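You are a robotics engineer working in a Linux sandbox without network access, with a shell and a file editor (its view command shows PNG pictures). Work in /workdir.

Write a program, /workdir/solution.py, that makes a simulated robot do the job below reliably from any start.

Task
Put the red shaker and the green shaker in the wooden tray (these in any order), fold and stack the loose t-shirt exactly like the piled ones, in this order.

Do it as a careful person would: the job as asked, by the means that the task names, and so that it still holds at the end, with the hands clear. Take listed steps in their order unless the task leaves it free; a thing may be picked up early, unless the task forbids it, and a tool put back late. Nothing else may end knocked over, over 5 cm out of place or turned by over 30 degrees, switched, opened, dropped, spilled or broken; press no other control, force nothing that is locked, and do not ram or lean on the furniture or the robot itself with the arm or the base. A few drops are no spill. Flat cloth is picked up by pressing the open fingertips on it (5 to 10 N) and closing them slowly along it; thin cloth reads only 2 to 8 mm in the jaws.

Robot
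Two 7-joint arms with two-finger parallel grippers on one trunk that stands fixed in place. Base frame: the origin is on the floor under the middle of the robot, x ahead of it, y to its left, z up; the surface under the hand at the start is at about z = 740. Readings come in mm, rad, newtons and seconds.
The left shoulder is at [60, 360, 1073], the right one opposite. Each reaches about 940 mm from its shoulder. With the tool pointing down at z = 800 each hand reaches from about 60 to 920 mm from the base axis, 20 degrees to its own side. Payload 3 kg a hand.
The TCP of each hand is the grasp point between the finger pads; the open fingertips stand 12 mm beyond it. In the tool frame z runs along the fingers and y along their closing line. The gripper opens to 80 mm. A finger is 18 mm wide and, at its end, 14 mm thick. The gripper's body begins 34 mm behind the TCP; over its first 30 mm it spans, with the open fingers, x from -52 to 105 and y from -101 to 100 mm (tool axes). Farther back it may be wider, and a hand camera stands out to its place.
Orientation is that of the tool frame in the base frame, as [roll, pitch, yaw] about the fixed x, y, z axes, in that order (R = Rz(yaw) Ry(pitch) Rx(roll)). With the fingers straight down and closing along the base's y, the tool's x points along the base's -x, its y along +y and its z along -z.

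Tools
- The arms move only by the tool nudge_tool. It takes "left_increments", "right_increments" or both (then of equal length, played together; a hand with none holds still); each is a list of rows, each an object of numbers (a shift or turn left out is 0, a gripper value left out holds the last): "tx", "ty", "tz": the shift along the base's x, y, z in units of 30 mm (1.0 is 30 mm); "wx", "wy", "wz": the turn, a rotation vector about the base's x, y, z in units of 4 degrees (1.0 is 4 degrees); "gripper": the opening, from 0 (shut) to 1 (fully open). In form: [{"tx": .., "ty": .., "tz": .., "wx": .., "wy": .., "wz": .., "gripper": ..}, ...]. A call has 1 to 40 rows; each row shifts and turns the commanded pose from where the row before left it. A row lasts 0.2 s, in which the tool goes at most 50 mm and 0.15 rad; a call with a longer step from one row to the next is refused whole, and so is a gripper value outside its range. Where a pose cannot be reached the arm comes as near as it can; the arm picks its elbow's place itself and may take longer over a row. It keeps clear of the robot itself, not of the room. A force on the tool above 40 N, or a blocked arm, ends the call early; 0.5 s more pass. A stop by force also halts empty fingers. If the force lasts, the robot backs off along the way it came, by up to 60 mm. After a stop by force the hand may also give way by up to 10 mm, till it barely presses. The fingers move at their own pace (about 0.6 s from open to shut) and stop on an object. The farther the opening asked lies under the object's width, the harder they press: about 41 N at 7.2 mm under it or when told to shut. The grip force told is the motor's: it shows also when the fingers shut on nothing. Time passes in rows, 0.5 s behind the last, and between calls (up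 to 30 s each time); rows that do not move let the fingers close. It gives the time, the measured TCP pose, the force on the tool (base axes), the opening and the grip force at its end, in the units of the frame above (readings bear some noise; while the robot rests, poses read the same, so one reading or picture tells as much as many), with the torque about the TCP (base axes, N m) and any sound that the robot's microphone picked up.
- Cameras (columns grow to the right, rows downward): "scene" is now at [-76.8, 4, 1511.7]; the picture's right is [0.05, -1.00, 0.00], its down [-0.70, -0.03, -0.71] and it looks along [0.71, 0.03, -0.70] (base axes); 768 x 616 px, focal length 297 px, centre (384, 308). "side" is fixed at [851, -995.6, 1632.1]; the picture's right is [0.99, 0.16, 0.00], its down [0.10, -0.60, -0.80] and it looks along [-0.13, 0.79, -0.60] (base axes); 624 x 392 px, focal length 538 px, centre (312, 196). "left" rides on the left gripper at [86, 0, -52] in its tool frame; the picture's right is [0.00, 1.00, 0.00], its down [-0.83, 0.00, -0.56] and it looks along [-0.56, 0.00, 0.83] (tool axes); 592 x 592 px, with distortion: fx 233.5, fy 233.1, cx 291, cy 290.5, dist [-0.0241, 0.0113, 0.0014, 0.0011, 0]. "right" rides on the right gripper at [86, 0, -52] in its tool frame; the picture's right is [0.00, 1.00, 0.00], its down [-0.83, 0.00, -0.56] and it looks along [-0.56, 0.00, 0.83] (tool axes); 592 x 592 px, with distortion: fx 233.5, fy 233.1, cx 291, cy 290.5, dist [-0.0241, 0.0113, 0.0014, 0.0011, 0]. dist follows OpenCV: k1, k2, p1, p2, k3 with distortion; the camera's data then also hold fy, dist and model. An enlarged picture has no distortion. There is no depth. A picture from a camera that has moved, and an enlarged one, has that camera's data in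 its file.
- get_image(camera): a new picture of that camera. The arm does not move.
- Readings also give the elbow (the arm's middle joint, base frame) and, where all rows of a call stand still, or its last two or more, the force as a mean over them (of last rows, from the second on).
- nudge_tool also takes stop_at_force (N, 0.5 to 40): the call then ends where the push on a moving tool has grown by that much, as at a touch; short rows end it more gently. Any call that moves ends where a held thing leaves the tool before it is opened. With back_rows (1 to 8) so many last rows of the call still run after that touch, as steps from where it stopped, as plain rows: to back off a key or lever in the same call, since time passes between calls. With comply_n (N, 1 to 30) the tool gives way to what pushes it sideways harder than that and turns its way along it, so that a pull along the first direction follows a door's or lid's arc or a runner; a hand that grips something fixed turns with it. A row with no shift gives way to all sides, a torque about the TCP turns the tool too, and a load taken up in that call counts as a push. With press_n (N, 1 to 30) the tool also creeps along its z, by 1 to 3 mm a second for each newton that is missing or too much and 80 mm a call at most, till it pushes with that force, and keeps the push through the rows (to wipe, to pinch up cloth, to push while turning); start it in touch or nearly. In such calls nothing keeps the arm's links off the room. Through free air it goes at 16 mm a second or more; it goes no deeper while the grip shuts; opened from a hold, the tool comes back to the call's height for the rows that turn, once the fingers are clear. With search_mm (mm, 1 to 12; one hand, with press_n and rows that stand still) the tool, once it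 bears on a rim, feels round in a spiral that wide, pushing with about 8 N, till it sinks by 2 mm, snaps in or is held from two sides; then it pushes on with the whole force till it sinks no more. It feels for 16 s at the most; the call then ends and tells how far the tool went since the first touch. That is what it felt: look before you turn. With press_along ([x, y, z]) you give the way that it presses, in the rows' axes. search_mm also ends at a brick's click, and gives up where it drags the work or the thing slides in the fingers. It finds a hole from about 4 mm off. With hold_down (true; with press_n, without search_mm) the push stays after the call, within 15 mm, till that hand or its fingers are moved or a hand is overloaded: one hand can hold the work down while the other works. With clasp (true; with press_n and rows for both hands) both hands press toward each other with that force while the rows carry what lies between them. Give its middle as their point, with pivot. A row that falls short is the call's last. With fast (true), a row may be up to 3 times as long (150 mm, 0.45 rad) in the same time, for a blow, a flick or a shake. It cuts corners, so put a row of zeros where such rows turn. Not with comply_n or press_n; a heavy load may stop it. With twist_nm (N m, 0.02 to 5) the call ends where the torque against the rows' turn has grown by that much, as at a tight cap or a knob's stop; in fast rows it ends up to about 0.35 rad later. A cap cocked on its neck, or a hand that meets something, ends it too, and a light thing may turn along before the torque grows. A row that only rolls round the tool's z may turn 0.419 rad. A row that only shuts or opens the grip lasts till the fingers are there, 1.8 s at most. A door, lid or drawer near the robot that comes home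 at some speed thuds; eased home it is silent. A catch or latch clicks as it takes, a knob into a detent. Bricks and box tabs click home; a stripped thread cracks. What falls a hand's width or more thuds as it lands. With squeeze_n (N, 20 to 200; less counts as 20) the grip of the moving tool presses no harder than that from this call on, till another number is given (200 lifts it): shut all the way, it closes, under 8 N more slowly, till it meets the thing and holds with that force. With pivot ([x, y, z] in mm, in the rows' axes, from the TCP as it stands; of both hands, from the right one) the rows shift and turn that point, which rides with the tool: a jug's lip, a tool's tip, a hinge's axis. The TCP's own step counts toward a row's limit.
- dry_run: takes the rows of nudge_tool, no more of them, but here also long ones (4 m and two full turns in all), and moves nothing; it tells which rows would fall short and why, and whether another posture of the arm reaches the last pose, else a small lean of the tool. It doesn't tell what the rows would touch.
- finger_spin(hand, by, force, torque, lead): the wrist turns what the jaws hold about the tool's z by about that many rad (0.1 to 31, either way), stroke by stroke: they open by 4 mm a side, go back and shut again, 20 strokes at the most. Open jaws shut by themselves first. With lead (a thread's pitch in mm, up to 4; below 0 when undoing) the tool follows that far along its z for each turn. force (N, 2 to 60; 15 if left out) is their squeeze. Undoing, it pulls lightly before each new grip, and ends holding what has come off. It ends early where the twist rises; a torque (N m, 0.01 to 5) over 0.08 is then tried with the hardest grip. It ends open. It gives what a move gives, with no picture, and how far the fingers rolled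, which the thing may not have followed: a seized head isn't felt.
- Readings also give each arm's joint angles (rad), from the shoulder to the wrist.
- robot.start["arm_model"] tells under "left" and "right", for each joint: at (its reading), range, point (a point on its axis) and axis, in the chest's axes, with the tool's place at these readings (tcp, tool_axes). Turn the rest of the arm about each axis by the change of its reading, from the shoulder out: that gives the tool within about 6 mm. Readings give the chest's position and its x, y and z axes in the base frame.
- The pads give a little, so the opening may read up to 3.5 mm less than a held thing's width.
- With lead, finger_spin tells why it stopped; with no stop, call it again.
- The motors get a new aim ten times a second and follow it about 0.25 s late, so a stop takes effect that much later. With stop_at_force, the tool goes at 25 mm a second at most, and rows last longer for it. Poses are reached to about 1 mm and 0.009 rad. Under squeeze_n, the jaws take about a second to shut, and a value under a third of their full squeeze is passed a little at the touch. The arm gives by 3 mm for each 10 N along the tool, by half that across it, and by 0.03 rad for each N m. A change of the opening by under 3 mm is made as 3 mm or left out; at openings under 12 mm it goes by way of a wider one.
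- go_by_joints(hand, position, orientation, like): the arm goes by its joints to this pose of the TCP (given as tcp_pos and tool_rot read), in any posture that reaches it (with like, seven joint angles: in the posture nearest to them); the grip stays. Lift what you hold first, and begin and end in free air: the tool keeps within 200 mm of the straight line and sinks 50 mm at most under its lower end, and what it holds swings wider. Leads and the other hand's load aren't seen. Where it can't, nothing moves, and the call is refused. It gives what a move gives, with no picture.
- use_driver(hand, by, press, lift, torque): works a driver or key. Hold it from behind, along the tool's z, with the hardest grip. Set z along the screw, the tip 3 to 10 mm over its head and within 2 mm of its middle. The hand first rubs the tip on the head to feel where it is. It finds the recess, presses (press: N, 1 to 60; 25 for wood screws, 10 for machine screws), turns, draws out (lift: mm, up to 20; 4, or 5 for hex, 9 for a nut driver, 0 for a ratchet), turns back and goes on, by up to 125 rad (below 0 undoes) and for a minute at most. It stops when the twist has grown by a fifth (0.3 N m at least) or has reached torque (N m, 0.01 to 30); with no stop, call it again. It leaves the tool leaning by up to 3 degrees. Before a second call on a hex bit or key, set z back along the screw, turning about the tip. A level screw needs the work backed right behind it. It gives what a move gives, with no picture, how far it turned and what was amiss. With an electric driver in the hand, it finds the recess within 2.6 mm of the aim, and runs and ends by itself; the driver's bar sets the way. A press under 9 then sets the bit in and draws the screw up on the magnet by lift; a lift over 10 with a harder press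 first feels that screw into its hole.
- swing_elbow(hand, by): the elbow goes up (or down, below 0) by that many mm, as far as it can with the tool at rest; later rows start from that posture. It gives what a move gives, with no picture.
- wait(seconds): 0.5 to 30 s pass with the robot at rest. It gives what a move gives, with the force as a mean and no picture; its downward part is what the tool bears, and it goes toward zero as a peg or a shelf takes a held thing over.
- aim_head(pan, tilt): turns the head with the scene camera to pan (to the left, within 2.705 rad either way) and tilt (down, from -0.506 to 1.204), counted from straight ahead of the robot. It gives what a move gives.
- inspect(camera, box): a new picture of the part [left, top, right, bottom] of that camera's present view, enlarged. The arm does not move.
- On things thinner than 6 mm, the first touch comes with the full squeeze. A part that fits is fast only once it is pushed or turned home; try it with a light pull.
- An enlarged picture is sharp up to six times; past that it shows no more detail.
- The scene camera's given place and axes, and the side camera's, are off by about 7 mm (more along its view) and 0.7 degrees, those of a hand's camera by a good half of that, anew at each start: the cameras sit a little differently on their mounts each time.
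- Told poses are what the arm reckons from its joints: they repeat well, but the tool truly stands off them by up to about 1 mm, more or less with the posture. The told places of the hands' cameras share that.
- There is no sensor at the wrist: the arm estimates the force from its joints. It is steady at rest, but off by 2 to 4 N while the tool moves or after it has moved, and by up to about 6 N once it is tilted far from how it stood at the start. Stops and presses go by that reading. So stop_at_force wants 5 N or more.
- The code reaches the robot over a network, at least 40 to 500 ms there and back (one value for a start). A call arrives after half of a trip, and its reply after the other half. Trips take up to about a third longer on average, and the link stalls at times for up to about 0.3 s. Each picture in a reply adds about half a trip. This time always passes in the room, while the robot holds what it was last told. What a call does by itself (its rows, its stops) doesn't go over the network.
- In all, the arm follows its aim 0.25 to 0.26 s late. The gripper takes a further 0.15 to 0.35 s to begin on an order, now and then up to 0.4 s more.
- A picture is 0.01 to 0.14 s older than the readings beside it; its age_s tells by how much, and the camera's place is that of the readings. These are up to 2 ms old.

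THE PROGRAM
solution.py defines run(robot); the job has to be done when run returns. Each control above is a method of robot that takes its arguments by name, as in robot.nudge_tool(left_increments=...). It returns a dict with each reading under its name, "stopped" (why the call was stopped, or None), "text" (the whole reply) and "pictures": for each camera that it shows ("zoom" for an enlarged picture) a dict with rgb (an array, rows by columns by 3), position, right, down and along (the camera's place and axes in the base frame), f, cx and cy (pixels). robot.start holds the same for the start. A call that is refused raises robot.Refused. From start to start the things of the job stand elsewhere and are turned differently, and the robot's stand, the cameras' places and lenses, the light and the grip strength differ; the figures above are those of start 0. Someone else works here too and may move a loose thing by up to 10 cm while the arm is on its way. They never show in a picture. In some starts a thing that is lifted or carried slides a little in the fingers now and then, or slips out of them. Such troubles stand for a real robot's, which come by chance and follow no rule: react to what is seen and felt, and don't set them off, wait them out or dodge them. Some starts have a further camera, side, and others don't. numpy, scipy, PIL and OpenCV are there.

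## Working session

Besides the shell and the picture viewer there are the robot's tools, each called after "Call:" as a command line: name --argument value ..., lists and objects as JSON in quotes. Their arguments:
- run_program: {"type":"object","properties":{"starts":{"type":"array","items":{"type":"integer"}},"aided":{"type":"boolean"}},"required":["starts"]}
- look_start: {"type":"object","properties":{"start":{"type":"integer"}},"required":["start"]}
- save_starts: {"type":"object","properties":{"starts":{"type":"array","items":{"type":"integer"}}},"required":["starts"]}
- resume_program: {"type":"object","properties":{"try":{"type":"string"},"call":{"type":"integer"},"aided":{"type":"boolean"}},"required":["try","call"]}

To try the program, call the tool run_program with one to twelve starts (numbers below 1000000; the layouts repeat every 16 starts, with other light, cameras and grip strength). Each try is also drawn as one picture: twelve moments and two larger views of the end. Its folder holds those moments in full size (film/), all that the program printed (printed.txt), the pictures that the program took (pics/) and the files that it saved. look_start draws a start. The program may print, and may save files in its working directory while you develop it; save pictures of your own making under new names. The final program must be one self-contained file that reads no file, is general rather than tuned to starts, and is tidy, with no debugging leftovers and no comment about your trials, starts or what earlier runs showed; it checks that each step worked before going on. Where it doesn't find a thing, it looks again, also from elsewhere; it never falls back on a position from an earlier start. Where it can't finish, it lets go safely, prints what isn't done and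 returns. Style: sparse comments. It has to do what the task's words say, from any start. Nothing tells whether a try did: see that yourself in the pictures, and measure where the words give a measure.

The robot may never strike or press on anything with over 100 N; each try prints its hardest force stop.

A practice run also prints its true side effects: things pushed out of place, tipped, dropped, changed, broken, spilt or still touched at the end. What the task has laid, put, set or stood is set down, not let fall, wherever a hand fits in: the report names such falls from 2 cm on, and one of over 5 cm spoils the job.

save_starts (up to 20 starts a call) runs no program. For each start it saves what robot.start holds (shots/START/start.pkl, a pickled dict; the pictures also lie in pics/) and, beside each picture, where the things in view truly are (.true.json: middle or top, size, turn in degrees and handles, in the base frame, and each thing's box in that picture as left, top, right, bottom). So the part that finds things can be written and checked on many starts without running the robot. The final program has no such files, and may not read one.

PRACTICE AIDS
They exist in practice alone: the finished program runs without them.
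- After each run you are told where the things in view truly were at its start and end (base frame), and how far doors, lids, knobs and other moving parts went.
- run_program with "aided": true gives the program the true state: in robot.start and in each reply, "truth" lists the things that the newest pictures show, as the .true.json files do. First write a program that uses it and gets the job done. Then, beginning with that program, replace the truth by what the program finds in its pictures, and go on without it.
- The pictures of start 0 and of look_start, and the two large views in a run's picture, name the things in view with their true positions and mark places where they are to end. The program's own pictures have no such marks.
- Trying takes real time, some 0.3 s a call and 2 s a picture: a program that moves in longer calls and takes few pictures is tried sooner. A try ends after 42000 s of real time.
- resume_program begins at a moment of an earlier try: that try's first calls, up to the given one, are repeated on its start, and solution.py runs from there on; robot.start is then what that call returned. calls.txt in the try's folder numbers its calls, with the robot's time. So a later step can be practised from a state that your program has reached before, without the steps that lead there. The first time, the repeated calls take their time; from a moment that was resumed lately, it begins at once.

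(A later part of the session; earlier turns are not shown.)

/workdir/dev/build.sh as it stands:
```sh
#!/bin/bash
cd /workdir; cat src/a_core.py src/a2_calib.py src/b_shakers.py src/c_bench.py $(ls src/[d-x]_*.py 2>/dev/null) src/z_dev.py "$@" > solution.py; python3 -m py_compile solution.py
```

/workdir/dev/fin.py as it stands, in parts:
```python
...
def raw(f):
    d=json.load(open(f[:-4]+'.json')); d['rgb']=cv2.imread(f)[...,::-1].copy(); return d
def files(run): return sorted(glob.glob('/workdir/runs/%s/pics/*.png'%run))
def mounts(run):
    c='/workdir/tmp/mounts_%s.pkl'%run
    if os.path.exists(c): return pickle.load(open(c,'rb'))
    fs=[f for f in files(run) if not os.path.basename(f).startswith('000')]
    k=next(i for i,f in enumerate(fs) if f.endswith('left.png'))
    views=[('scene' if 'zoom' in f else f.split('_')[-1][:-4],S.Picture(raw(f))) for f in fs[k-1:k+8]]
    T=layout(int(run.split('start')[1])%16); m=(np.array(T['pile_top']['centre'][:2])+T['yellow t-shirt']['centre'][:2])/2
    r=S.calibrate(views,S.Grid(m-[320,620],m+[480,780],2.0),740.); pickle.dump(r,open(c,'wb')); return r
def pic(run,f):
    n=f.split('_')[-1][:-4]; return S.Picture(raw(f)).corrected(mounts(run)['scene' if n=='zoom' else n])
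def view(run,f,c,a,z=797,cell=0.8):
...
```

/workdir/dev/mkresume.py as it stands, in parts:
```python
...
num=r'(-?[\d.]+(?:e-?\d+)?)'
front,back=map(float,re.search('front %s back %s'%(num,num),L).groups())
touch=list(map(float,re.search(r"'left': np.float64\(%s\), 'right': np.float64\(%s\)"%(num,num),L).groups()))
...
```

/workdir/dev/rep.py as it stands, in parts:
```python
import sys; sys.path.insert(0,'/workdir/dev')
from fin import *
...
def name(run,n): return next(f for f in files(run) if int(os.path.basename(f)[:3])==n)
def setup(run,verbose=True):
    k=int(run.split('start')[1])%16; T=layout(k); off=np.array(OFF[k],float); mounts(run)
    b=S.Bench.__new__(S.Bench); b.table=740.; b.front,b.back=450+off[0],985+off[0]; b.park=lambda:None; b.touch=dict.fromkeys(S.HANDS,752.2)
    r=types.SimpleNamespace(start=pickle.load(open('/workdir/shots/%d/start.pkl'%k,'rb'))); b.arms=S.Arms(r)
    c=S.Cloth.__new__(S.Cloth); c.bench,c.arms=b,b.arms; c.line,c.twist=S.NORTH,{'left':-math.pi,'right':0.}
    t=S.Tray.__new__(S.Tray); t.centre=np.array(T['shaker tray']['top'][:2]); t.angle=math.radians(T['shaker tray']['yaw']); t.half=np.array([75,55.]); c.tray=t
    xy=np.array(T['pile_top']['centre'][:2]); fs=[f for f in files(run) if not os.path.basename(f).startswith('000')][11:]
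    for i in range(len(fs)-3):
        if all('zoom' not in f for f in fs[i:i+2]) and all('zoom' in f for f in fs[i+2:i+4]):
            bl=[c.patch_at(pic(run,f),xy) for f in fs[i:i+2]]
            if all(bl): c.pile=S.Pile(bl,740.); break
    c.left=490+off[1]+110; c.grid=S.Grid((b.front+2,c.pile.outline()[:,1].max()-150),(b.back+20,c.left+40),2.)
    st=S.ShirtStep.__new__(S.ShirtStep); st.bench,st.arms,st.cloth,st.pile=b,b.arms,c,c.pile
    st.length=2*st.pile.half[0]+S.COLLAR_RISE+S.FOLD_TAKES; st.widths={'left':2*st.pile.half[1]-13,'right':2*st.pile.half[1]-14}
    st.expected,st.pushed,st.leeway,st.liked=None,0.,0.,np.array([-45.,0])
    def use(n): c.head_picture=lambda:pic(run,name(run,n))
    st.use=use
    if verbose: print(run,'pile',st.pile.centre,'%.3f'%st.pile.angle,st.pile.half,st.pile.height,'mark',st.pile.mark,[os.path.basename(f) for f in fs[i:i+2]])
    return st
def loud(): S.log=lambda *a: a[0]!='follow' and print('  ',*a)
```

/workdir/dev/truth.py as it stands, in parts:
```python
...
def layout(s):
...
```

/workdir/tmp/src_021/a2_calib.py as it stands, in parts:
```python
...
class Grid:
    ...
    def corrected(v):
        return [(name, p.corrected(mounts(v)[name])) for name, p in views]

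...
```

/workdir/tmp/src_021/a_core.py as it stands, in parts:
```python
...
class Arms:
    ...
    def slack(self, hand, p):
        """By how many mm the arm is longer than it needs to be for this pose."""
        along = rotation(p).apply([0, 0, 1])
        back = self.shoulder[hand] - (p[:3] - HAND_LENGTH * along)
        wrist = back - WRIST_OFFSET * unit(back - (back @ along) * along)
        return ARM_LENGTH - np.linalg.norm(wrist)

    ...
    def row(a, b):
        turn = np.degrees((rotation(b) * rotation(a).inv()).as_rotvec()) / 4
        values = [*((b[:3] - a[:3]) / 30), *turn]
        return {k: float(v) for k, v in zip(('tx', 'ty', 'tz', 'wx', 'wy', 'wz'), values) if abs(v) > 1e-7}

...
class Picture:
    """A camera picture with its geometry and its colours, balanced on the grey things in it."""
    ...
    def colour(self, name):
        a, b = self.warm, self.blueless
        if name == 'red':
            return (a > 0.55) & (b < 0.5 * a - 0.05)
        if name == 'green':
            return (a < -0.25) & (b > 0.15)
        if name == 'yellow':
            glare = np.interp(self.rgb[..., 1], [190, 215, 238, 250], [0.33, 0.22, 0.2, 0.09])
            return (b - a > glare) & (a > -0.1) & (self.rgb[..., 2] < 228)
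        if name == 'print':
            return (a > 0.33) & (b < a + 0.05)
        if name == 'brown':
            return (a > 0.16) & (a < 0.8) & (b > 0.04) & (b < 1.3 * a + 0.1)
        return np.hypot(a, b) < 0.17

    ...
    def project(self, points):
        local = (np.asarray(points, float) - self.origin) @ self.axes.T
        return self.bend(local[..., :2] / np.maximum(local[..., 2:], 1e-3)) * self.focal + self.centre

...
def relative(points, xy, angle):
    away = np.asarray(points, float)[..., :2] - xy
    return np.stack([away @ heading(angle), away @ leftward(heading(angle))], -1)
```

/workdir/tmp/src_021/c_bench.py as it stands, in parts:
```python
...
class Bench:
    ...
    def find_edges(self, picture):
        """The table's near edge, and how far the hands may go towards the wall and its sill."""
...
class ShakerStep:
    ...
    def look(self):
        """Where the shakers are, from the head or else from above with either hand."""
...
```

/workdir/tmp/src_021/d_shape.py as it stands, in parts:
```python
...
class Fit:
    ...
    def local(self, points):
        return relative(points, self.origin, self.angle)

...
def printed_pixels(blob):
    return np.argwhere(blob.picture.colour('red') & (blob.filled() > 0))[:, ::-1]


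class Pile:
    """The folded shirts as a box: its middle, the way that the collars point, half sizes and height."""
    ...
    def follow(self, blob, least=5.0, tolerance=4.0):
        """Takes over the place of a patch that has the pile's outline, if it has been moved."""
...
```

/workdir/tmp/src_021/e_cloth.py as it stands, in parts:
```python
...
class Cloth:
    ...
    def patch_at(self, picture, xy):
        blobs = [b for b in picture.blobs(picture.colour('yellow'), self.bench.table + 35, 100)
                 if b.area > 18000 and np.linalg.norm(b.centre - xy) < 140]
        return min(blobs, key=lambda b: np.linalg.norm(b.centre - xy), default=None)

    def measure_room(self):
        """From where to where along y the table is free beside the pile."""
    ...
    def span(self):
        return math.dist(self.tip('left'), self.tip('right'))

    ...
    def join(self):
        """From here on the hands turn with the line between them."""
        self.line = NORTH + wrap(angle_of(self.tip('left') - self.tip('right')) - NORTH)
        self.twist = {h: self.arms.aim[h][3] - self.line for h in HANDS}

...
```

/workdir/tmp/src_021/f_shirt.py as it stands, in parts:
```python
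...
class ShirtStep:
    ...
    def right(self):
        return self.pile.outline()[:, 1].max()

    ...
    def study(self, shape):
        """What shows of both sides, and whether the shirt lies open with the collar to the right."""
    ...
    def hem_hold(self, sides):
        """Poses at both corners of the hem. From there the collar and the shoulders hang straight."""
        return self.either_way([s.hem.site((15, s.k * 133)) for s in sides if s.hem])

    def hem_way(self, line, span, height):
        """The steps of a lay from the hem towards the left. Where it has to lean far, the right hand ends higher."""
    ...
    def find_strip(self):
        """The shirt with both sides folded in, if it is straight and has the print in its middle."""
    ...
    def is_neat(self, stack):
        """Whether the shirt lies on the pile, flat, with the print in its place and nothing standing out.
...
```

View /workdir/tmp/m1.png

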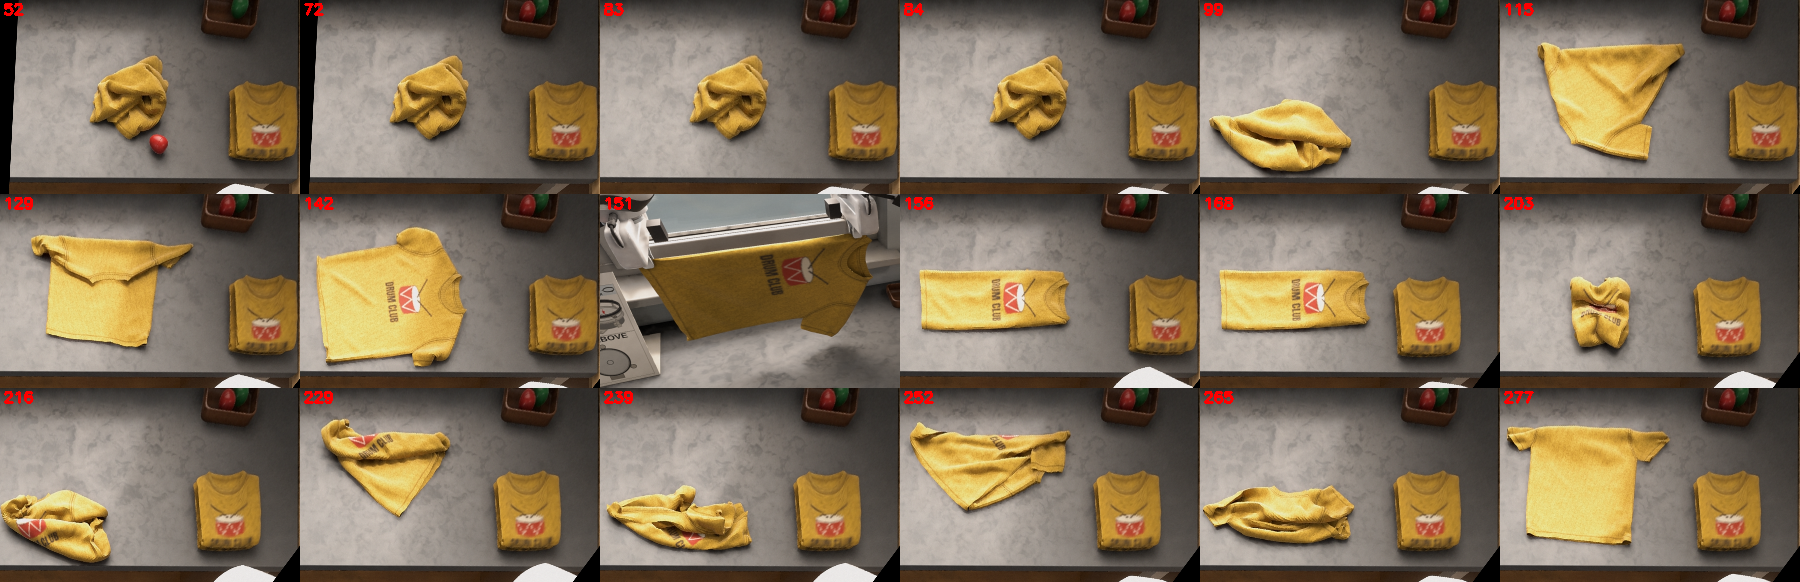

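View /workdir/tmp/m.png

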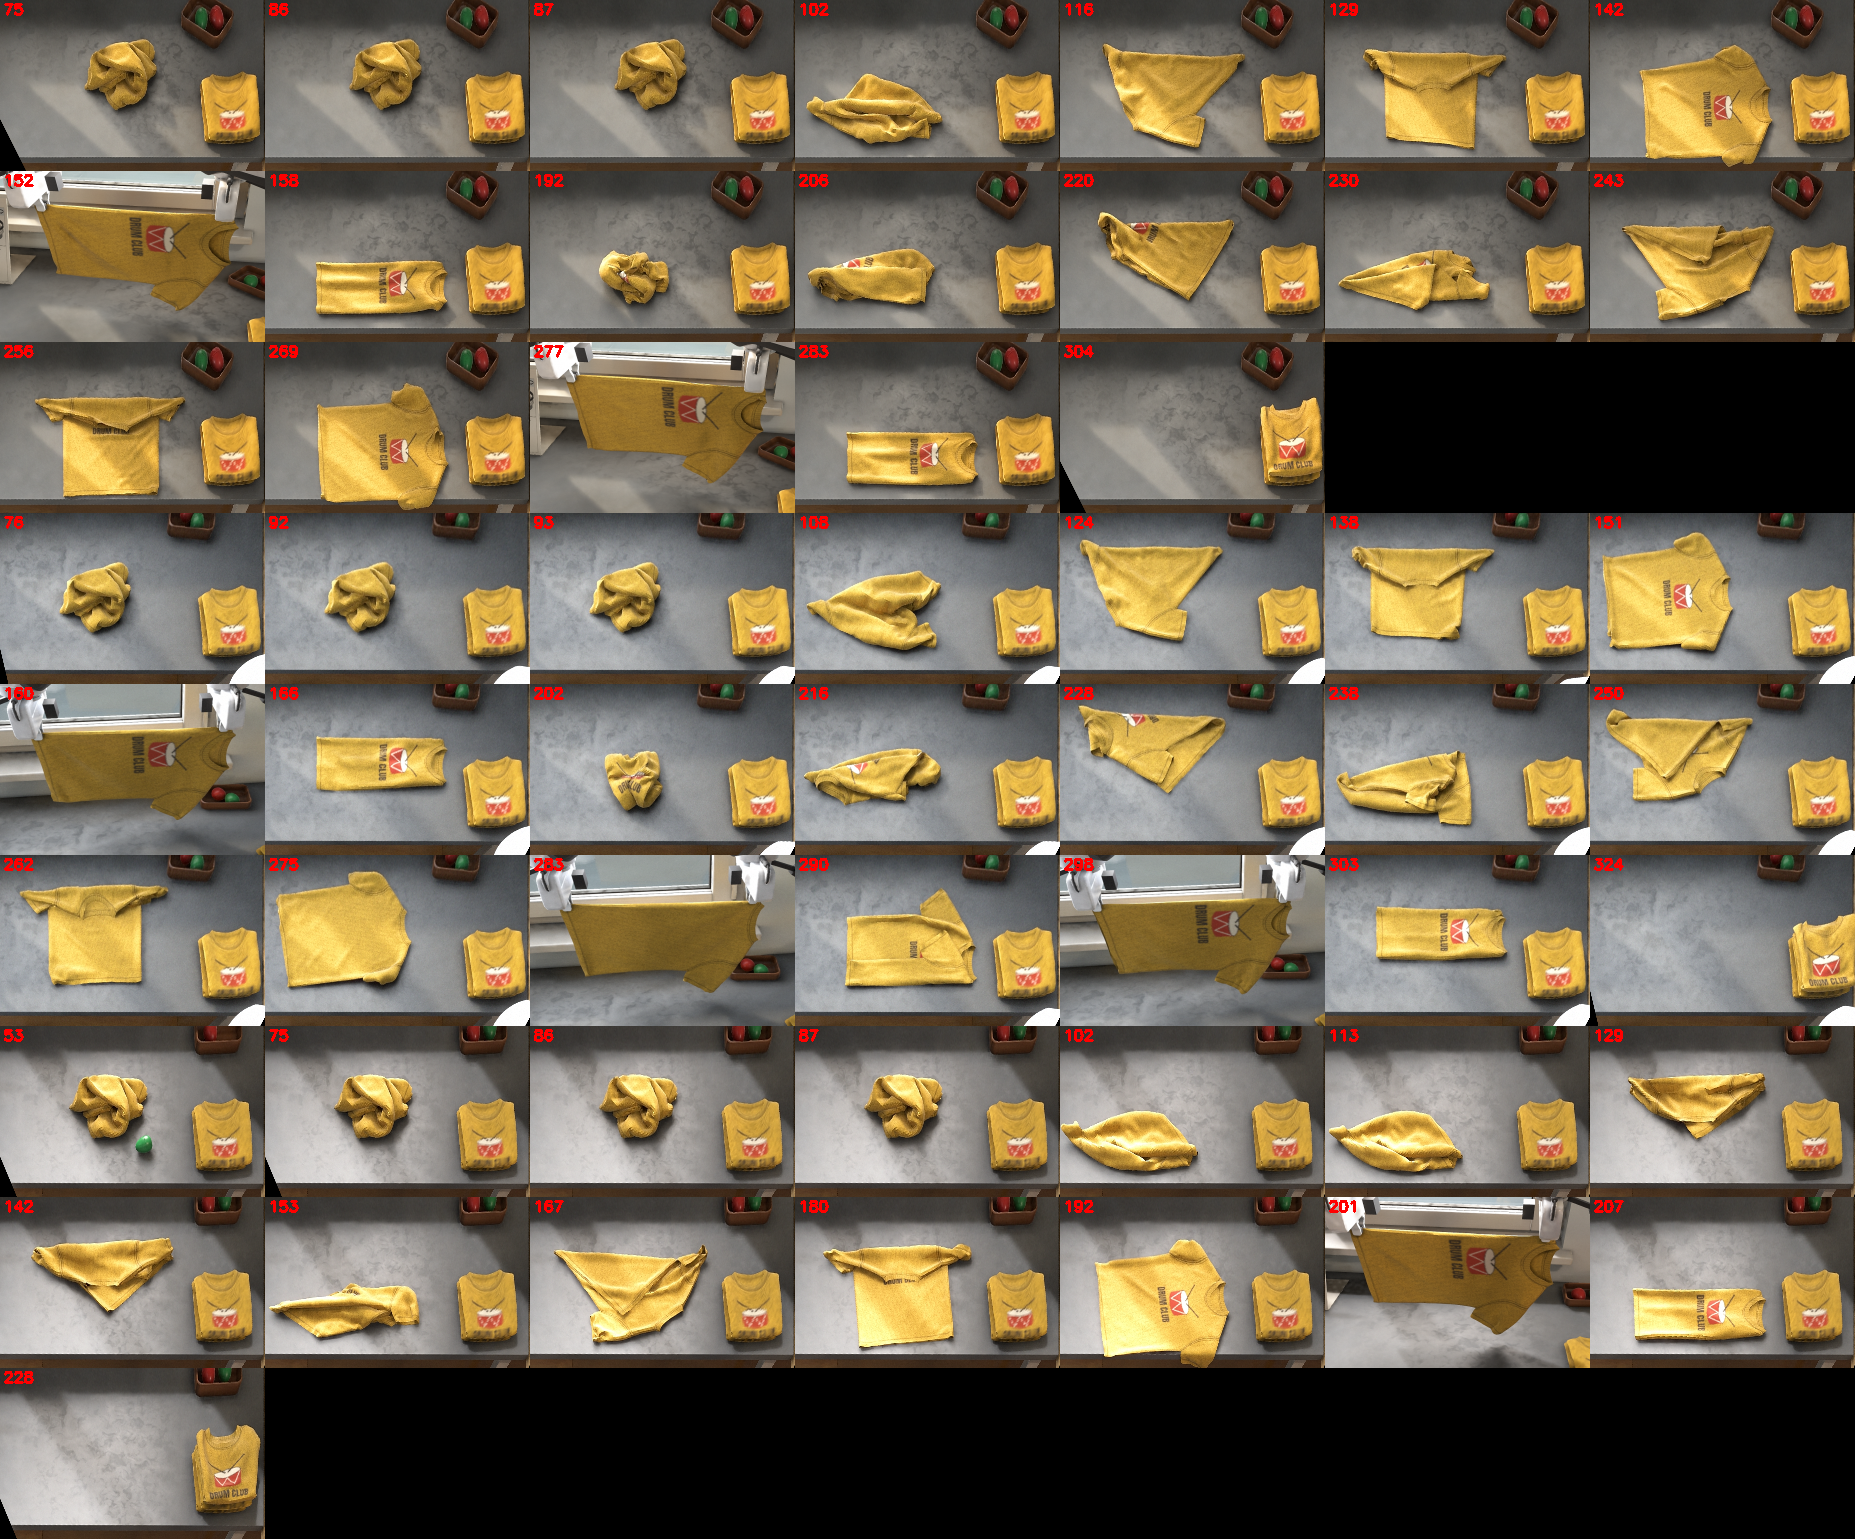

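```bash
cd /workdir; cat > tmp/t2.py <<'E'
import sys; sys.path.insert(0,'/workdir/dev')
from rep import *
np.set_printoptions(precision=0,suppress=True)
ims=[]
for s in range(100,112):
    run='021_start%d'%s; S.log=lambda *a:None; st=setup(run,False)
    T=layout(s%16)['pile_top']; c,a=np.array(T['centre'][:2]),math.radians(T['yaw']+90)
    print(s,'pile err',S.relative(st.pile.centre,c,a),'%.1f'%math.degrees(st.pile.angle-a),st.pile.half,st.pile.height)
    if s in(100,109):
        c,a={100:(np.array([500.,-449]),math.radians(2)),109:(np.array([498.,-426]),math.radians(-3))}[s]
        n={100:range(157,168),109:range(150,170)}[s]; f=[f for f in files(run) if int(os.path.basename(f)[:3]) in n and 'zoom' not in f]
        st.pile.centre=c.copy(); st.pile.follow(st.cloth.patch_at(pic(run,f[-1]),c),0,9); print('  after push',S.relative(st.pile.centre,c,a),'%.1f'%math.degrees(st.pile.angle-a))
    fs=[f for f in files(run) if int(os.path.basename(f)[:3])>140]; loud()
    for f,g in zip(fs,fs[1:]):
        if 'zoom' in f or 'zoom' in g or int(os.path.basename(g)[:3])-int(os.path.basename(f)[:3])>6: continue
        bl=[st.cloth.patch_at(pic(run,x),st.pile.centre) for x in (f,g)]
        if not all(bl): continue
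        ok=st.is_neat(S.Pile(bl,740.)); (i1,l),(i2,r)=view(run,f,c,a),view(run,g,c,a)
        print('   ',ok,'true sides %.0f %.0f ends %.0f %.0f'%(l[:,1].max()-94.5,-r[:,1].min()-94.5,l[:,0].max()-114.5,-l[:,0].min()-114.5))
        if not ok: ims+=[i1,i2]
while len(ims)%4: ims.append(ims[0]*0)
cv2.imwrite('/workdir/tmp/m.png',np.vstack([np.hstack(ims[i:i+4]) for i in range(0,len(ims),4)]))
E
python tmp/t2.py
```

```text
100 pile err [-4. -1.] -0.4 [99. 90.] 34.0
  after push [-4. -1.] 0.5
   stack [ 8. -6.] -0.07 height 33.0 mark [ 4. -8.] sides [ 3. 23.] ends [15.  8.]
    False true sides -2 19 ends 5 -5
101 pile err [-4.  2.] -0.8 [99. 89.] 38.0
   stack [ 3. -1.] -0.01 height 25.0 mark [10. -7.] sides [13.  4.] ends [11.  7.]
    True true sides 8 -2 ends 2 -6
102 pile err [-2.  1.] -0.0 [102.  92.] 30.0
   stack [ 8. -5.] -0.03 height 34.0 mark [13.  3.] sides [ 9. 29.] ends [21.  5.]
    False true sides 7 25 ends 12 -9
   stack [9. 1.] -0.00 height 34.0 mark [15.  6.] sides [4. 7.] ends [20.  7.]
    True true sides 2 4 ends 11 -7
103 pile err [-3.  2.] 0.4 [98. 88.] 40.0
   stack [-2. -2.] 0.01 height 21.0 mark [-4. -4.] sides [9. 6.] ends [ 5. 12.]
    True true sides 6 -3 ends -4 -0
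104 pile err [-4.  1.] -0.5 [100.  90.] 34.0
   stack [ 9. -1.] 0.01 height 29.0 mark [15. -4.] sides [10.  3.] ends [25.  4.]
    False true sides 5 -2 ends 15 -8
105 pile err [-4.  0.] -0.4 [100.  89.] 35.0
   stack [ 5. -3.] -0.01 height 32.0 mark [7. 1.] sides [ 6. 15.] ends [20. 12.]
    True true sides 1 10 ends 10 -0
106 pile err [-2.  1.] 0.4 [100.  90.] 33.0
   stack [5. 2.] -0.01 height 28.0 mark [12. -2.] sides [6. 6.] ends [13.  9.]
    True true sides 3 1 ends 4 -5
107 pile err [-4.  2.] 0.5 [100.  90.] 33.0
   stack [ 3. -2.] -0.02 height 31.0 mark [9. 3.] sides [ 7. 19.] ends [10.  9.]
    True true sides 5 12 ends -0 -3
108 pile err [-4.  0.] 0.6 [100.  90.] 35.0
   stack [3. 5.] 0.04 height 31.0 mark [3. 6.] sides [8. 2.] ends [13. 10.]
    True true sides 5 -3 ends 2 -1
109 pile err [-5. -1.] -0.1 [100.  90.] 35.0
  after push [-5. -0.] 0.5
   stack [5. 3.] -0.03 height 32.0 mark [4. 4.] sides [ 8. 15.] ends [13.  7.]
    True true sides 4 11 ends 1 -4
110 pile err [-3. -2.] -0.1 [100.  90.] 35.0
   stack [ 5. -1.] 0.01 height 25.0 mark [12. -8.] sides [ 9. 10.] ends [ 9. 11.]
    True true sides 2 7 ends -0 -2
111 pile err [-4.  3.] -0.8 [99. 88.] 38.0
   stack [ 8. -4.] -0.02 height 28.0 mark [ 9. -2.] sides [13. 27.] ends [14.  5.]
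    False true sides 9 19 ends 6 -7
   stack [ 8. -4.] -0.01 height 22.0 mark [14.  3.] sides [5. 9.] ends [16.  6.]
    True true sides 1 1 ends 7 -7
```

View /workdir/tmp/m.png

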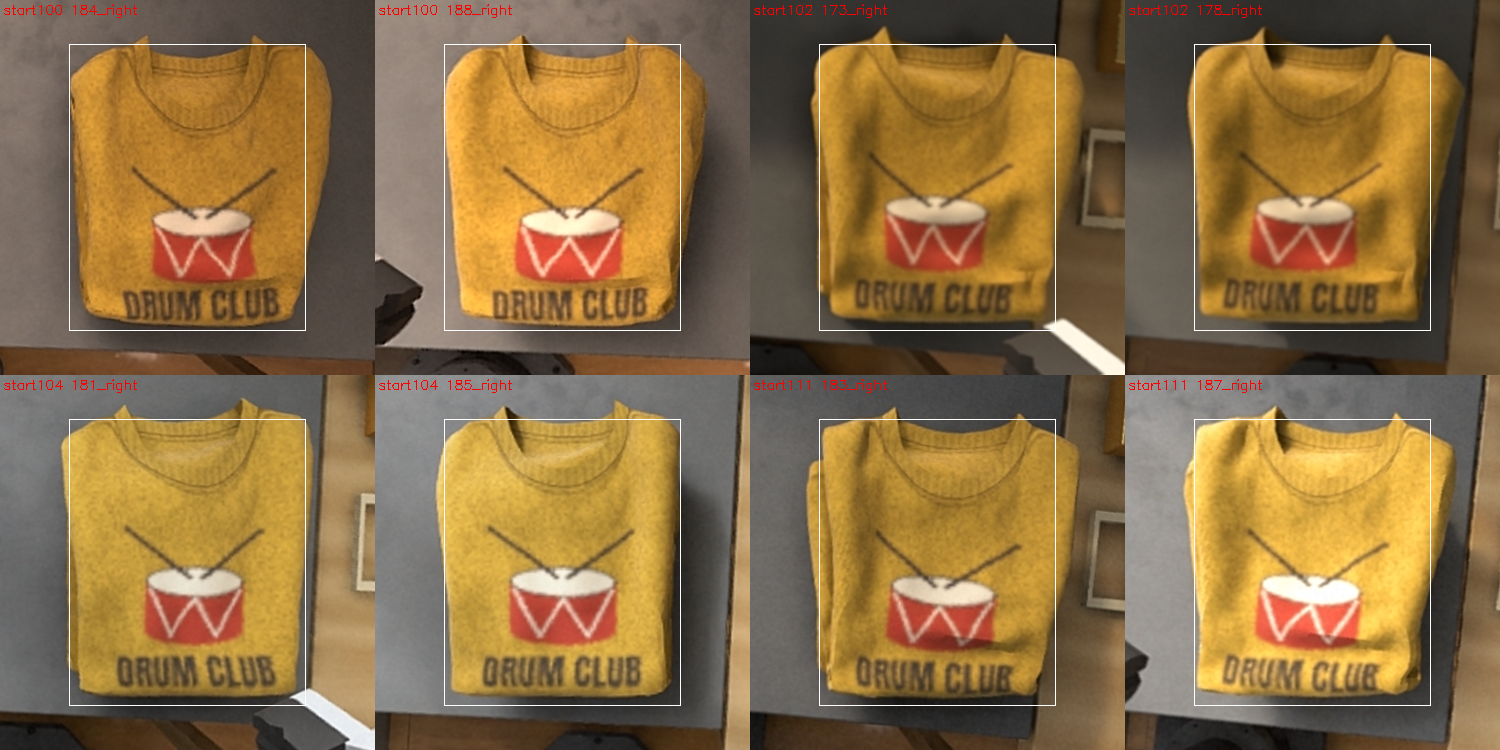

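```bash
cd /workdir; tail -8 runs/021_start100/calls.txt; cat > tmp/t3.py <<'E'
import sys,itertools; sys.path.insert(0,'/workdir/dev')
from rep import *
np.set_printoptions(precision=2,suppress=True)
run='021_start100'; st=setup(run); b,c=st.bench,st.cloth
b.middle=np.array([543.,-365.]); 
b.find_edges(pic(run,name(run,5))); print('front,back',b.front,b.back)
b.overview=lambda left=0:pic(run,name(run,83)); print('room',c.measure_room()); c.left=c.measure_room()[1]
for n,pile in ((129,None),(277,(496,-450))):
    st.use(n)
    if pile: st.pile.centre=np.array(pile,float)
    shape=c.look(); sides,opened=st.study(shape); poses=st.hem_hold(sides); b.arms.aim.update(poses); c.join(); span=c.span()+6
    print(n,'span',span,'twist',c.twist,'right',st.right())
    for where in ((502,-556),(496,-450)):
        st.pile.centre=np.array(where,float)
        try: steps=st.hem_way(0.1,span,460); print('  ',where,'ok',[[round(b.arms.slack(h,s[h])) for h in S.HANDS] for s in steps],steps[0]['left'],steps[2]['right'])
        except S.Trouble as e: print('  ',where,e)
E
python tmp/t3.py
```

```text
236 580.9 s go_by_joints
237 582.9 s nudge_tool
238 584.7 s nudge_tool
239 590.7 s nudge_tool
240 594.3 s nudge_tool
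241 597.8 s nudge_tool
242 599.2 s go_by_joints
243 600.9 s go_by_joints
021_start100 pile [ 502.3  -555.64] 0.011 [99.49 89.72] 34.0 mark [-55.26   1.09] ['076_right.png', '081_right.png']
front,back 348.6350166345816 878.0
room (np.float64(-465.01204424717), np.float64(284.98795575283))
129 span 264.6180015217385 twist {'left': np.float64(-3.141592653589793), 'right': np.float64(0.0)} right -465.01204424717
   (502, -556) ok [[9, 299], [36, 350], [149, 208]] [ 701.17 -266.81 1177.81   -3.04    0.55   -0.6 ] [399.95 129.71 762.54   0.1    0.06   0.01]
   (496, -450) ok [[9, 299], [36, 350], [149, 208]] [ 701.17 -266.81 1177.81   -3.04    0.55   -0.6 ] [399.95 129.71 762.54   0.1    0.06   0.01]
277 span 274.75429145206334 twist {'left': np.float64(-3.141592653589793), 'right': np.float64(0.0)} right -359.37179671629366
   (502, -556) there is no room to lay the t-shirt out
   (496, -450) there is no room to lay the t-shirt out
```

```bash
cd /workdir; cat > tmp/t4.py <<'E'
import sys; sys.path.insert(0,'/workdir/dev')
from rep import *
np.set_printoptions(precision=2,suppress=True,linewidth=200)
ims=[]
for run,n,xy in (('021_start104',354,(590,178)),('021_start104',165,(590,185)),('021_start104',150,(585,190)),('021_start104',354,(535,-140)),('021_start102',158,(560,175)),('021_start100',156,(490,-120))):
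    p=pic(run,name(run,n)); q=p.project([*xy,752]).astype(int); sl=np.s_[q[1]-40:q[1]+40,q[0]-60:q[0]+60]
    a,b,rgb=p.warm[sl],p.blueless[sl],p.rgb[sl]
    red=(b<0.5*a-0.05)&(a>0.15); red=cv2.erode(red.astype(np.uint8),np.ones((2,2)))>0
    print(run,n,'red px',red.sum(),'rgb',np.median(rgb[red],0),'a',np.percentile(a[red],[10,50,90]),'b',np.percentile(b[red],[10,50,90]),'yellow rgb',np.median(rgb[p.colour('yellow')[sl]],0),'a,b',np.median(a[p.colour('yellow')[sl]]).round(2),np.median(b[p.colour('yellow')[sl]]).round(2))
    ims.append(cv2.resize(rgb[...,::-1],None,fx=2.5,fy=2.5))
cv2.imwrite('tmp/m.png',np.hstack(ims))
# brightness of all head zooms over runs
import collections
for run in sorted(os.listdir('runs')):
    if run[:3] not in ('019','020','021'): continue
    fs=[f for f in files(run) if 'zoom' in f][2:3]+[f for f in files(run) if f.endswith('right.png')][-1:]
    out=[]
    for f in fs:
        p=S.Picture(raw(f)); y=p.colour('yellow')&(p.blueless>0.3); out.append(np.percentile(p.rgb[y][:,1],80))
    print(run[-8:],out,end='; ')
E
python tmp/t4.py
```

```text
021_start104 354 red px 151 rgb [253. 150. 122.] a [0.3  0.4  0.46] b [0.09 0.12 0.14] yellow rgb [255. 248. 143.] a,b -0.06 0.45
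021_start104 165 red px 424 rgb [253. 140. 111.] a [0.35 0.45 0.65] b [0.1  0.14 0.18] yellow rgb [255. 250. 147.] a,b -0.06 0.43
021_start104 150 red px 350 rgb [253. 149. 121.] a [0.34 0.41 0.52] b [0.1  0.12 0.15] yellow rgb [255. 253. 158.] a,b -0.09 0.37
021_start104 354 red px 170 rgb [254. 121.  87.] a [0.55 0.62 0.65] b [0.21 0.23 0.25] yellow rgb [252. 208.  90.] a,b 0.11 0.68
021_start102 158 red px 742 rgb [189.  81.  61.] a [0.37 0.72 0.91] b [0.11 0.19 0.22] yellow rgb [202. 156.  63.] a,b 0.22 0.8
021_start100 156 red px 485 rgb [225. 101.  78.] a [0.48 0.71 0.81] b [0.14 0.19 0.23] yellow rgb [225. 178.  79.] a,b 0.17 0.69
_start34 [np.float64(148.0), np.float64(77.0)]; _start37 [np.float64(173.0), np.float64(141.0)]; _start41 [np.float64(160.0), np.float64(148.0)]; _start47 [np.float64(156.0), np.float64(166.0)]; _start52 [np.float64(124.0), np.float64(138.0)]; _start59 [np.float64(183.0), np.float64(164.0)]; _start35 [np.float64(158.0), np.float64(145.0)]; _start38 [np.float64(185.0), np.float64(156.0)]; _start40 [np.float64(162.0), np.float64(132.0)]; _start45 [np.float64(180.0), np.float64(137.0)]; _start46 [np.float64(152.0), np.float64(133.0)]; _start48 [np.float64(197.0), np.float64(157.0)]; start100 [np.float64(143.0), np.float64(161.0)]; start101 [np.float64(201.0), np.float64(181.0)]; start102 [np.float64(169.0), np.float64(134.0)]; start103 [np.float64(168.0), np.float64(114.0)]; start104 [np.float64(231.0), np.float64(175.0)]; start105 [np.float64(170.0), np.float64(158.0)]; start106 [np.float64(166.0), np.float64(172.0)]; start107 [np.float64(155.0), np.float64(119.0)]; start108 [np.float64(167.0), np.float64(146.0)]; start109 [np.float64(171.0), np.float64(196.0)]; start110 [np.float64(175.0), np.float64(127.0)]; start111 [np.float64(189.0),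 np.float64(198.0)]; 
```

View /workdir/tmp/m.png

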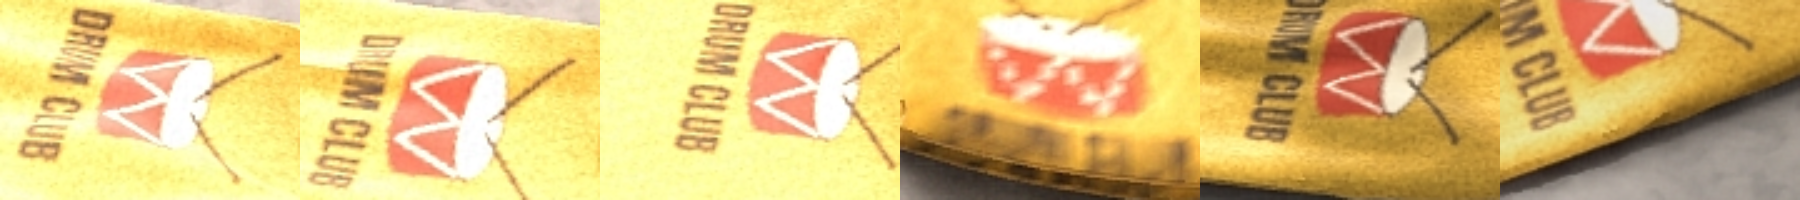

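```bash
cd /workdir; python - <<'E'
def sub(p,*pairs):
    s=open(p).read()
    for a,b in pairs:
        assert s.count(a)==1,(p,a,s.count(a))
        s=s.replace(a,b)
    open(p,'w').write(s)
sub('src/a_core.py',
("""        a, b = self.warm, self.blueless
        if name == 'red':
            return (a > 0.55) & (b < 0.5 * a - 0.05)
""","""        a, b = self.warm, self.blueless
        clipped = np.interp(self.rgb[..., 0], [230, 250], [0.0, 1.0])
        if name == 'red':
            return (a > 0.55 - 0.37 * clipped) & (b < 0.5 * a - 0.05 + 0.07 * clipped)
"""),
("(a > -0.1) & (self.rgb[..., 2] < 228)","(a > -0.1 - 0.2 * clipped) & (self.rgb[..., 2] < 228)"),
("return (a > 0.33) & (b < a + 0.05)","return (a > 0.33 - 0.15 * clipped) & (b < a + 0.05)"))
E
cp tmp/dev_solution.py tmp/dev_old.py; dev/build.sh; cp solution.py tmp/dev_solution.py; cp tmp/final_021.py solution.py
cat > tmp/t5.py <<'E'
import sys; sys.path.insert(0,'/workdir/dev')
from rep import *
spec=importlib.util.spec_from_file_location('old','/workdir/tmp/dev_old.py'); O=importlib.util.module_from_spec(spec); spec.loader.exec_module(O)
def gain(rgb,g):
    lin=(rgb/255.)**2.2*g; return (np.clip(lin,0,1)**(1/2.2)*255).astype(np.uint8)
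rows=[]
for run,n,g in (('021_start104',150,1),('021_start104',324,1),('021_start104',354,1),('021_start104',52,1),('021_start101',161,1.9),('021_start111',166,2.3),('021_start104',181,2.5)):
    f=min(files(run),key=lambda f:abs(int(os.path.basename(f)[:3])-n)); d=raw(f); d['rgb']=gain(d['rgb'],g); row=[d['rgb'][...,::-1]]
    for M in (O,S):
        p=M.Picture(d); im=(d['rgb'][...,::-1]//4).copy(); im[p.colour('yellow')]=(0,220,220); im[p.colour('print')]=(200,0,200); im[p.colour('red')]=(0,0,255); row.append(im)
    rows.append(np.vstack([cv2.resize(i,(265,200),interpolation=cv2.INTER_AREA) for i in row]))
cv2.imwrite('tmp/m.png',np.hstack(rows))
E
python tmp/t5.py
```

```text
(no output)
```

View /workdir/tmp/m.png

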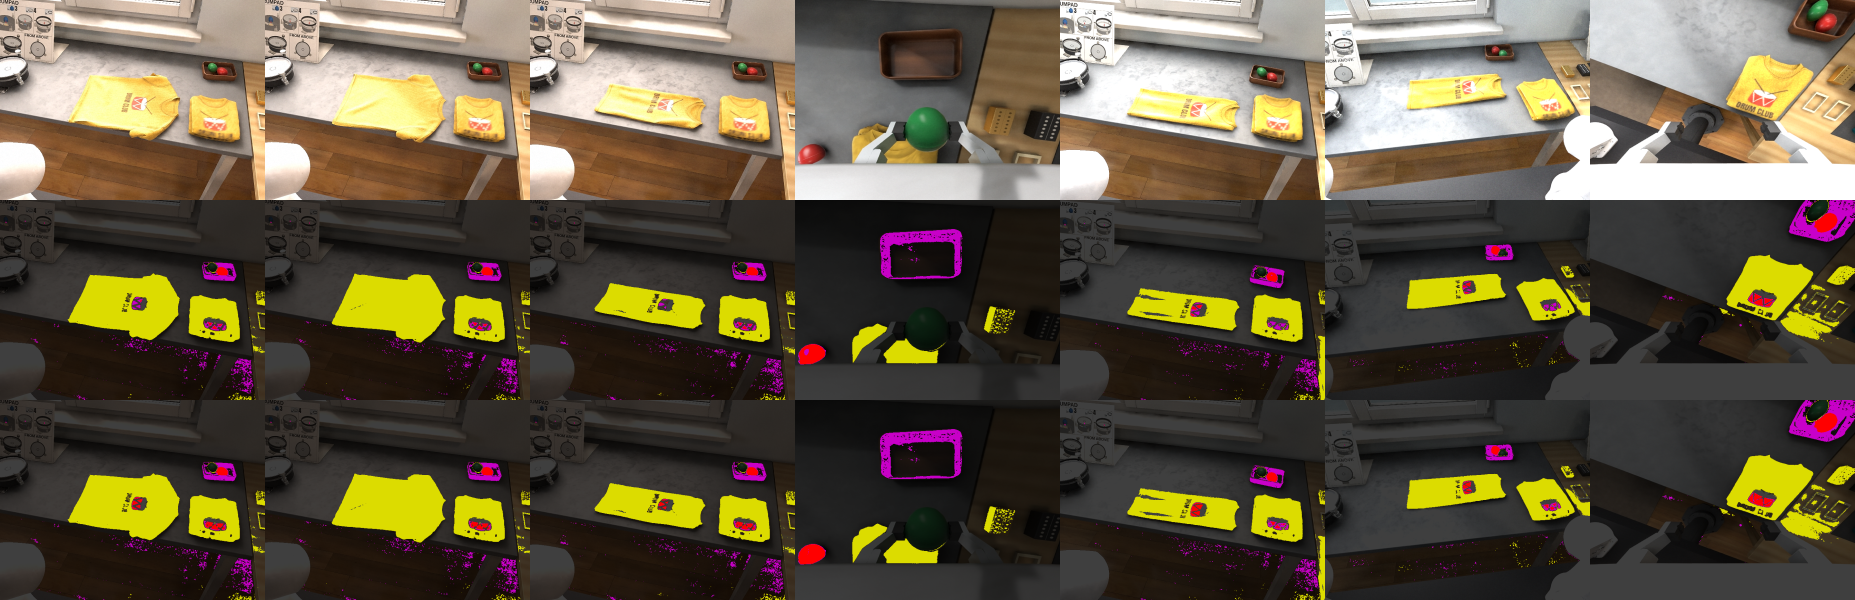

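```bash
cd /workdir; cat > tmp/t6.py <<'E'
import sys; sys.path.insert(0,'/workdir/dev')
import rep,fin
from rep import *
np.set_printoptions(precision=0,suppress=True,linewidth=200)
def exposed(run,f,target):
    d=raw(f); p=S.Picture(d); y=p.colour('yellow')&(p.blueless>0.3); g80=np.percentile(p.rgb[y][:,1],80)
    if target: d['rgb']=np.clip(d['rgb']*(target/g80),0,255).astype(np.uint8)
    n=f.split('_')[-1][:-4]; return S.Picture(d).corrected(mounts(run)['scene' if n=='zoom' else n])
strips={100:156,101:161,102:158,103:None,104:354,105:207,106:None,107:None,108:None,109:None,110:159,111:166}
for s in map(int,sys.argv[1:]):
    run='021_start%d'%s; st=setup(run,False); c=st.cloth
    fs=[f for f in files(run) if not os.path.basename(f).startswith('000')][11:]
    i=next(i for i in range(len(fs)) if all('zoom' not in f for f in fs[i:i+2]) and all('zoom' in f for f in fs[i+2:i+4]) and all(c.patch_at(pic(run,f),st.pile.centre) for f in fs[i:i+2]))
    out=[]
    for t in (60,200,220,240):
        bl=[c.patch_at(exposed(run,f,t),st.pile.centre) for f in fs[i:i+2]]
        if all(b and len(S.printed_pixels(b))>30 for b in bl):
            P=S.Pile(bl,740.); out.append('%d:%s'%(t,np.array([*(P.centre-st.pile.centre),*(P.half-st.pile.half),P.height-st.pile.height,math.degrees(P.angle-st.pile.angle)])))
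        else: out.append('%d:none'%t)
    print(s,'pile',*out)
    if strips[s]:
        out=[]
        for t in (0,100,225,245,260):
            c.head_picture=lambda:exposed(run,name(run,strips[s]),t); f=st.find_strip(); out.append('%d:%s'%(t,f and np.array([*f.origin,f.score,*f.local(f.shape.printed.mean(0))])))
        print('   strip',*out)
E
python tmp/t6.py 100 101 102 103 104 105 > tmp/o1.txt 2>&1 & python tmp/t6.py 106 107 108 109 110 111 > tmp/o2.txt 2>&1; wait; cat tmp/o1.txt tmp/o2.txt
```

```text
100 pile 60:[-0.  0. -0. -0.  0. -0.] 200:[0. 0. 0. 0. 0. 0.] 220:[ 0. -0.  1.  1. -2.  0.] 240:[-0.  1.  0. -0.  1.  0.]
   strip 0:[ 557.  154. 1315.  264.    1.] 100:[ 556.  153. 1316.  264.    2.] 225:[ 557.  154. 1314.  264.    2.] 245:[ 557.  154. 1311.  265.    3.] 260:[ 557.  154. 1309.  266.    3.]
101 pile 60:[-0.  0. -1. -1.  2. -0.] 200:[-0.  0. -0. -0.  1. -0.] 220:[-0.  0. -1. -0.  2.  1.] 240:[ 0.  0. -0. -0.  1.  1.]
   strip 0:[ 576.  447. 1318.  265.    1.] 100:[ 574.  446. 1320.  264.    1.] 225:[ 576.  447. 1318.  265.    1.] 245:[ 576.  447. 1317.  265.    0.] 260:[ 575.  447. 1317.  265.    0.]
102 pile 60:[ 0. -1.  1.  1. -5.  0.] 200:[ 0. -0.  0.  1. -1.  0.] 220:[ 0.  0.  0.  1. -1. -0.] 240:[-1.  1. -1. -1.  4. -0.]
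   strip 0:[ 576.  440. 1289.  262.   13.] 100:[ 575.  440. 1287.  262.   14.] 225:[ 576.  440. 1289.  263.   12.] 245:[ 575.  440. 1287.  263.   13.] 260:[ 575.  441. 1286.  263.   13.]
103 pile 60:[ 0.  0. -0. -0.  0. -0.] 200:[ 0. -1.  1.  1. -3.  0.] 220:[ 0. -0.  0.  0. -1.  0.] 240:[-0.  1. -0. -0.  2.  0.]
104 pile 60:[ 0. -0. -0.  0. -1.  0.] 200:[ 0. -0.  1.  1. -2.  0.] 220:[ 0. -0.  0.  0. -1.  0.] 240:[0. 0. 0. 0. 0. 0.]
   strip 0:[ 586.  450. 1251.  260.   14.] 100:None 225:None 245:[ 586.  450. 1252.  260.   15.] 260:[ 585.  450. 1252.  261.   15.]
105 pile 60:[ 0. -0. -1. -0.  0. -0.] 200:[-0.  0. -0.  0.  0. -0.] 220:[ 0. -0.  0.  1. -1.  0.] 240:[ 0. -0.  0.  1. -1.  0.]
   strip 0:[ 578.  365. 1303.  263.    2.] 100:[ 577.  363. 1300.  261.    3.] 225:[ 578.  365. 1299.  263.    4.] 245:[ 578.  365. 1300.  263.    5.] 260:[ 578.  364. 1302.  262.    4.]
106 pile 60:[ 0.  0. -0. -0.  0. -0.] 200:[ 0.  0. -0.  0.  0.  0.] 220:[0. 0. 0. 0. 0. 0.] 240:[ 0. -0.  0.  1. -1.  0.]
107 pile 60:[ 0.  0. -0. -0.  0. -0.] 200:[-0. -0.  0.  0. -1. -0.] 220:[-0.  0.  0.  0.  0. -0.] 240:[-0.  0. -0. -0.  1. -0.]
108 pile 60:[ 0.  0. -0. -1.  0. -0.] 200:[-0.  0. -0. -0.  1. -0.] 220:[ 0.  0.  1.  1. -1.  0.] 240:[-0.  1. -1. -1.  4. -0.]
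109 pile 60:[-0.  1. -1. -1.  3. -0.] 200:[-1.  1. -2. -1.  5. -0.] 220:[-0.  1. -1. -1.  5. -0.] 240:[ 0.  1. -0. -0.  2. -0.]
110 pile 60:[-0.  0. -1. -1.  1.  0.] 200:[-0.  0. -0. -0.  1. -0.] 220:[-0.  0.  0.  0.  0. -0.] 240:[-0.  0. -0. -0.  1. -0.]
   strip 0:[ 581.  454. 1315.  264.   -2.] 100:[ 581.  454. 1316.  264.   -3.] 225:[ 581.  454. 1315.  263.   -3.] 245:[ 581.  454. 1315.  264.   -1.] 260:[ 581.  454. 1314.  264.   -0.]
111 pile 60:[ 0. -0. -0.  0. -1.  0.] 200:[ 0. -0.  0.  1. -1.  0.] 220:[ 0.  0.  1.  1. -1.  0.] 240:[ 0.  0.  1.  1. -1.  0.]
   strip 0:[ 554.  193. 1300.  264.    8.] 100:[ 553.  192. 1299.  263.    9.] 225:[ 554.  193. 1296.  265.    9.] 245:[ 555.  193. 1298.  265.    7.] 260:[ 555.  193. 1298.  265.    7.]
```

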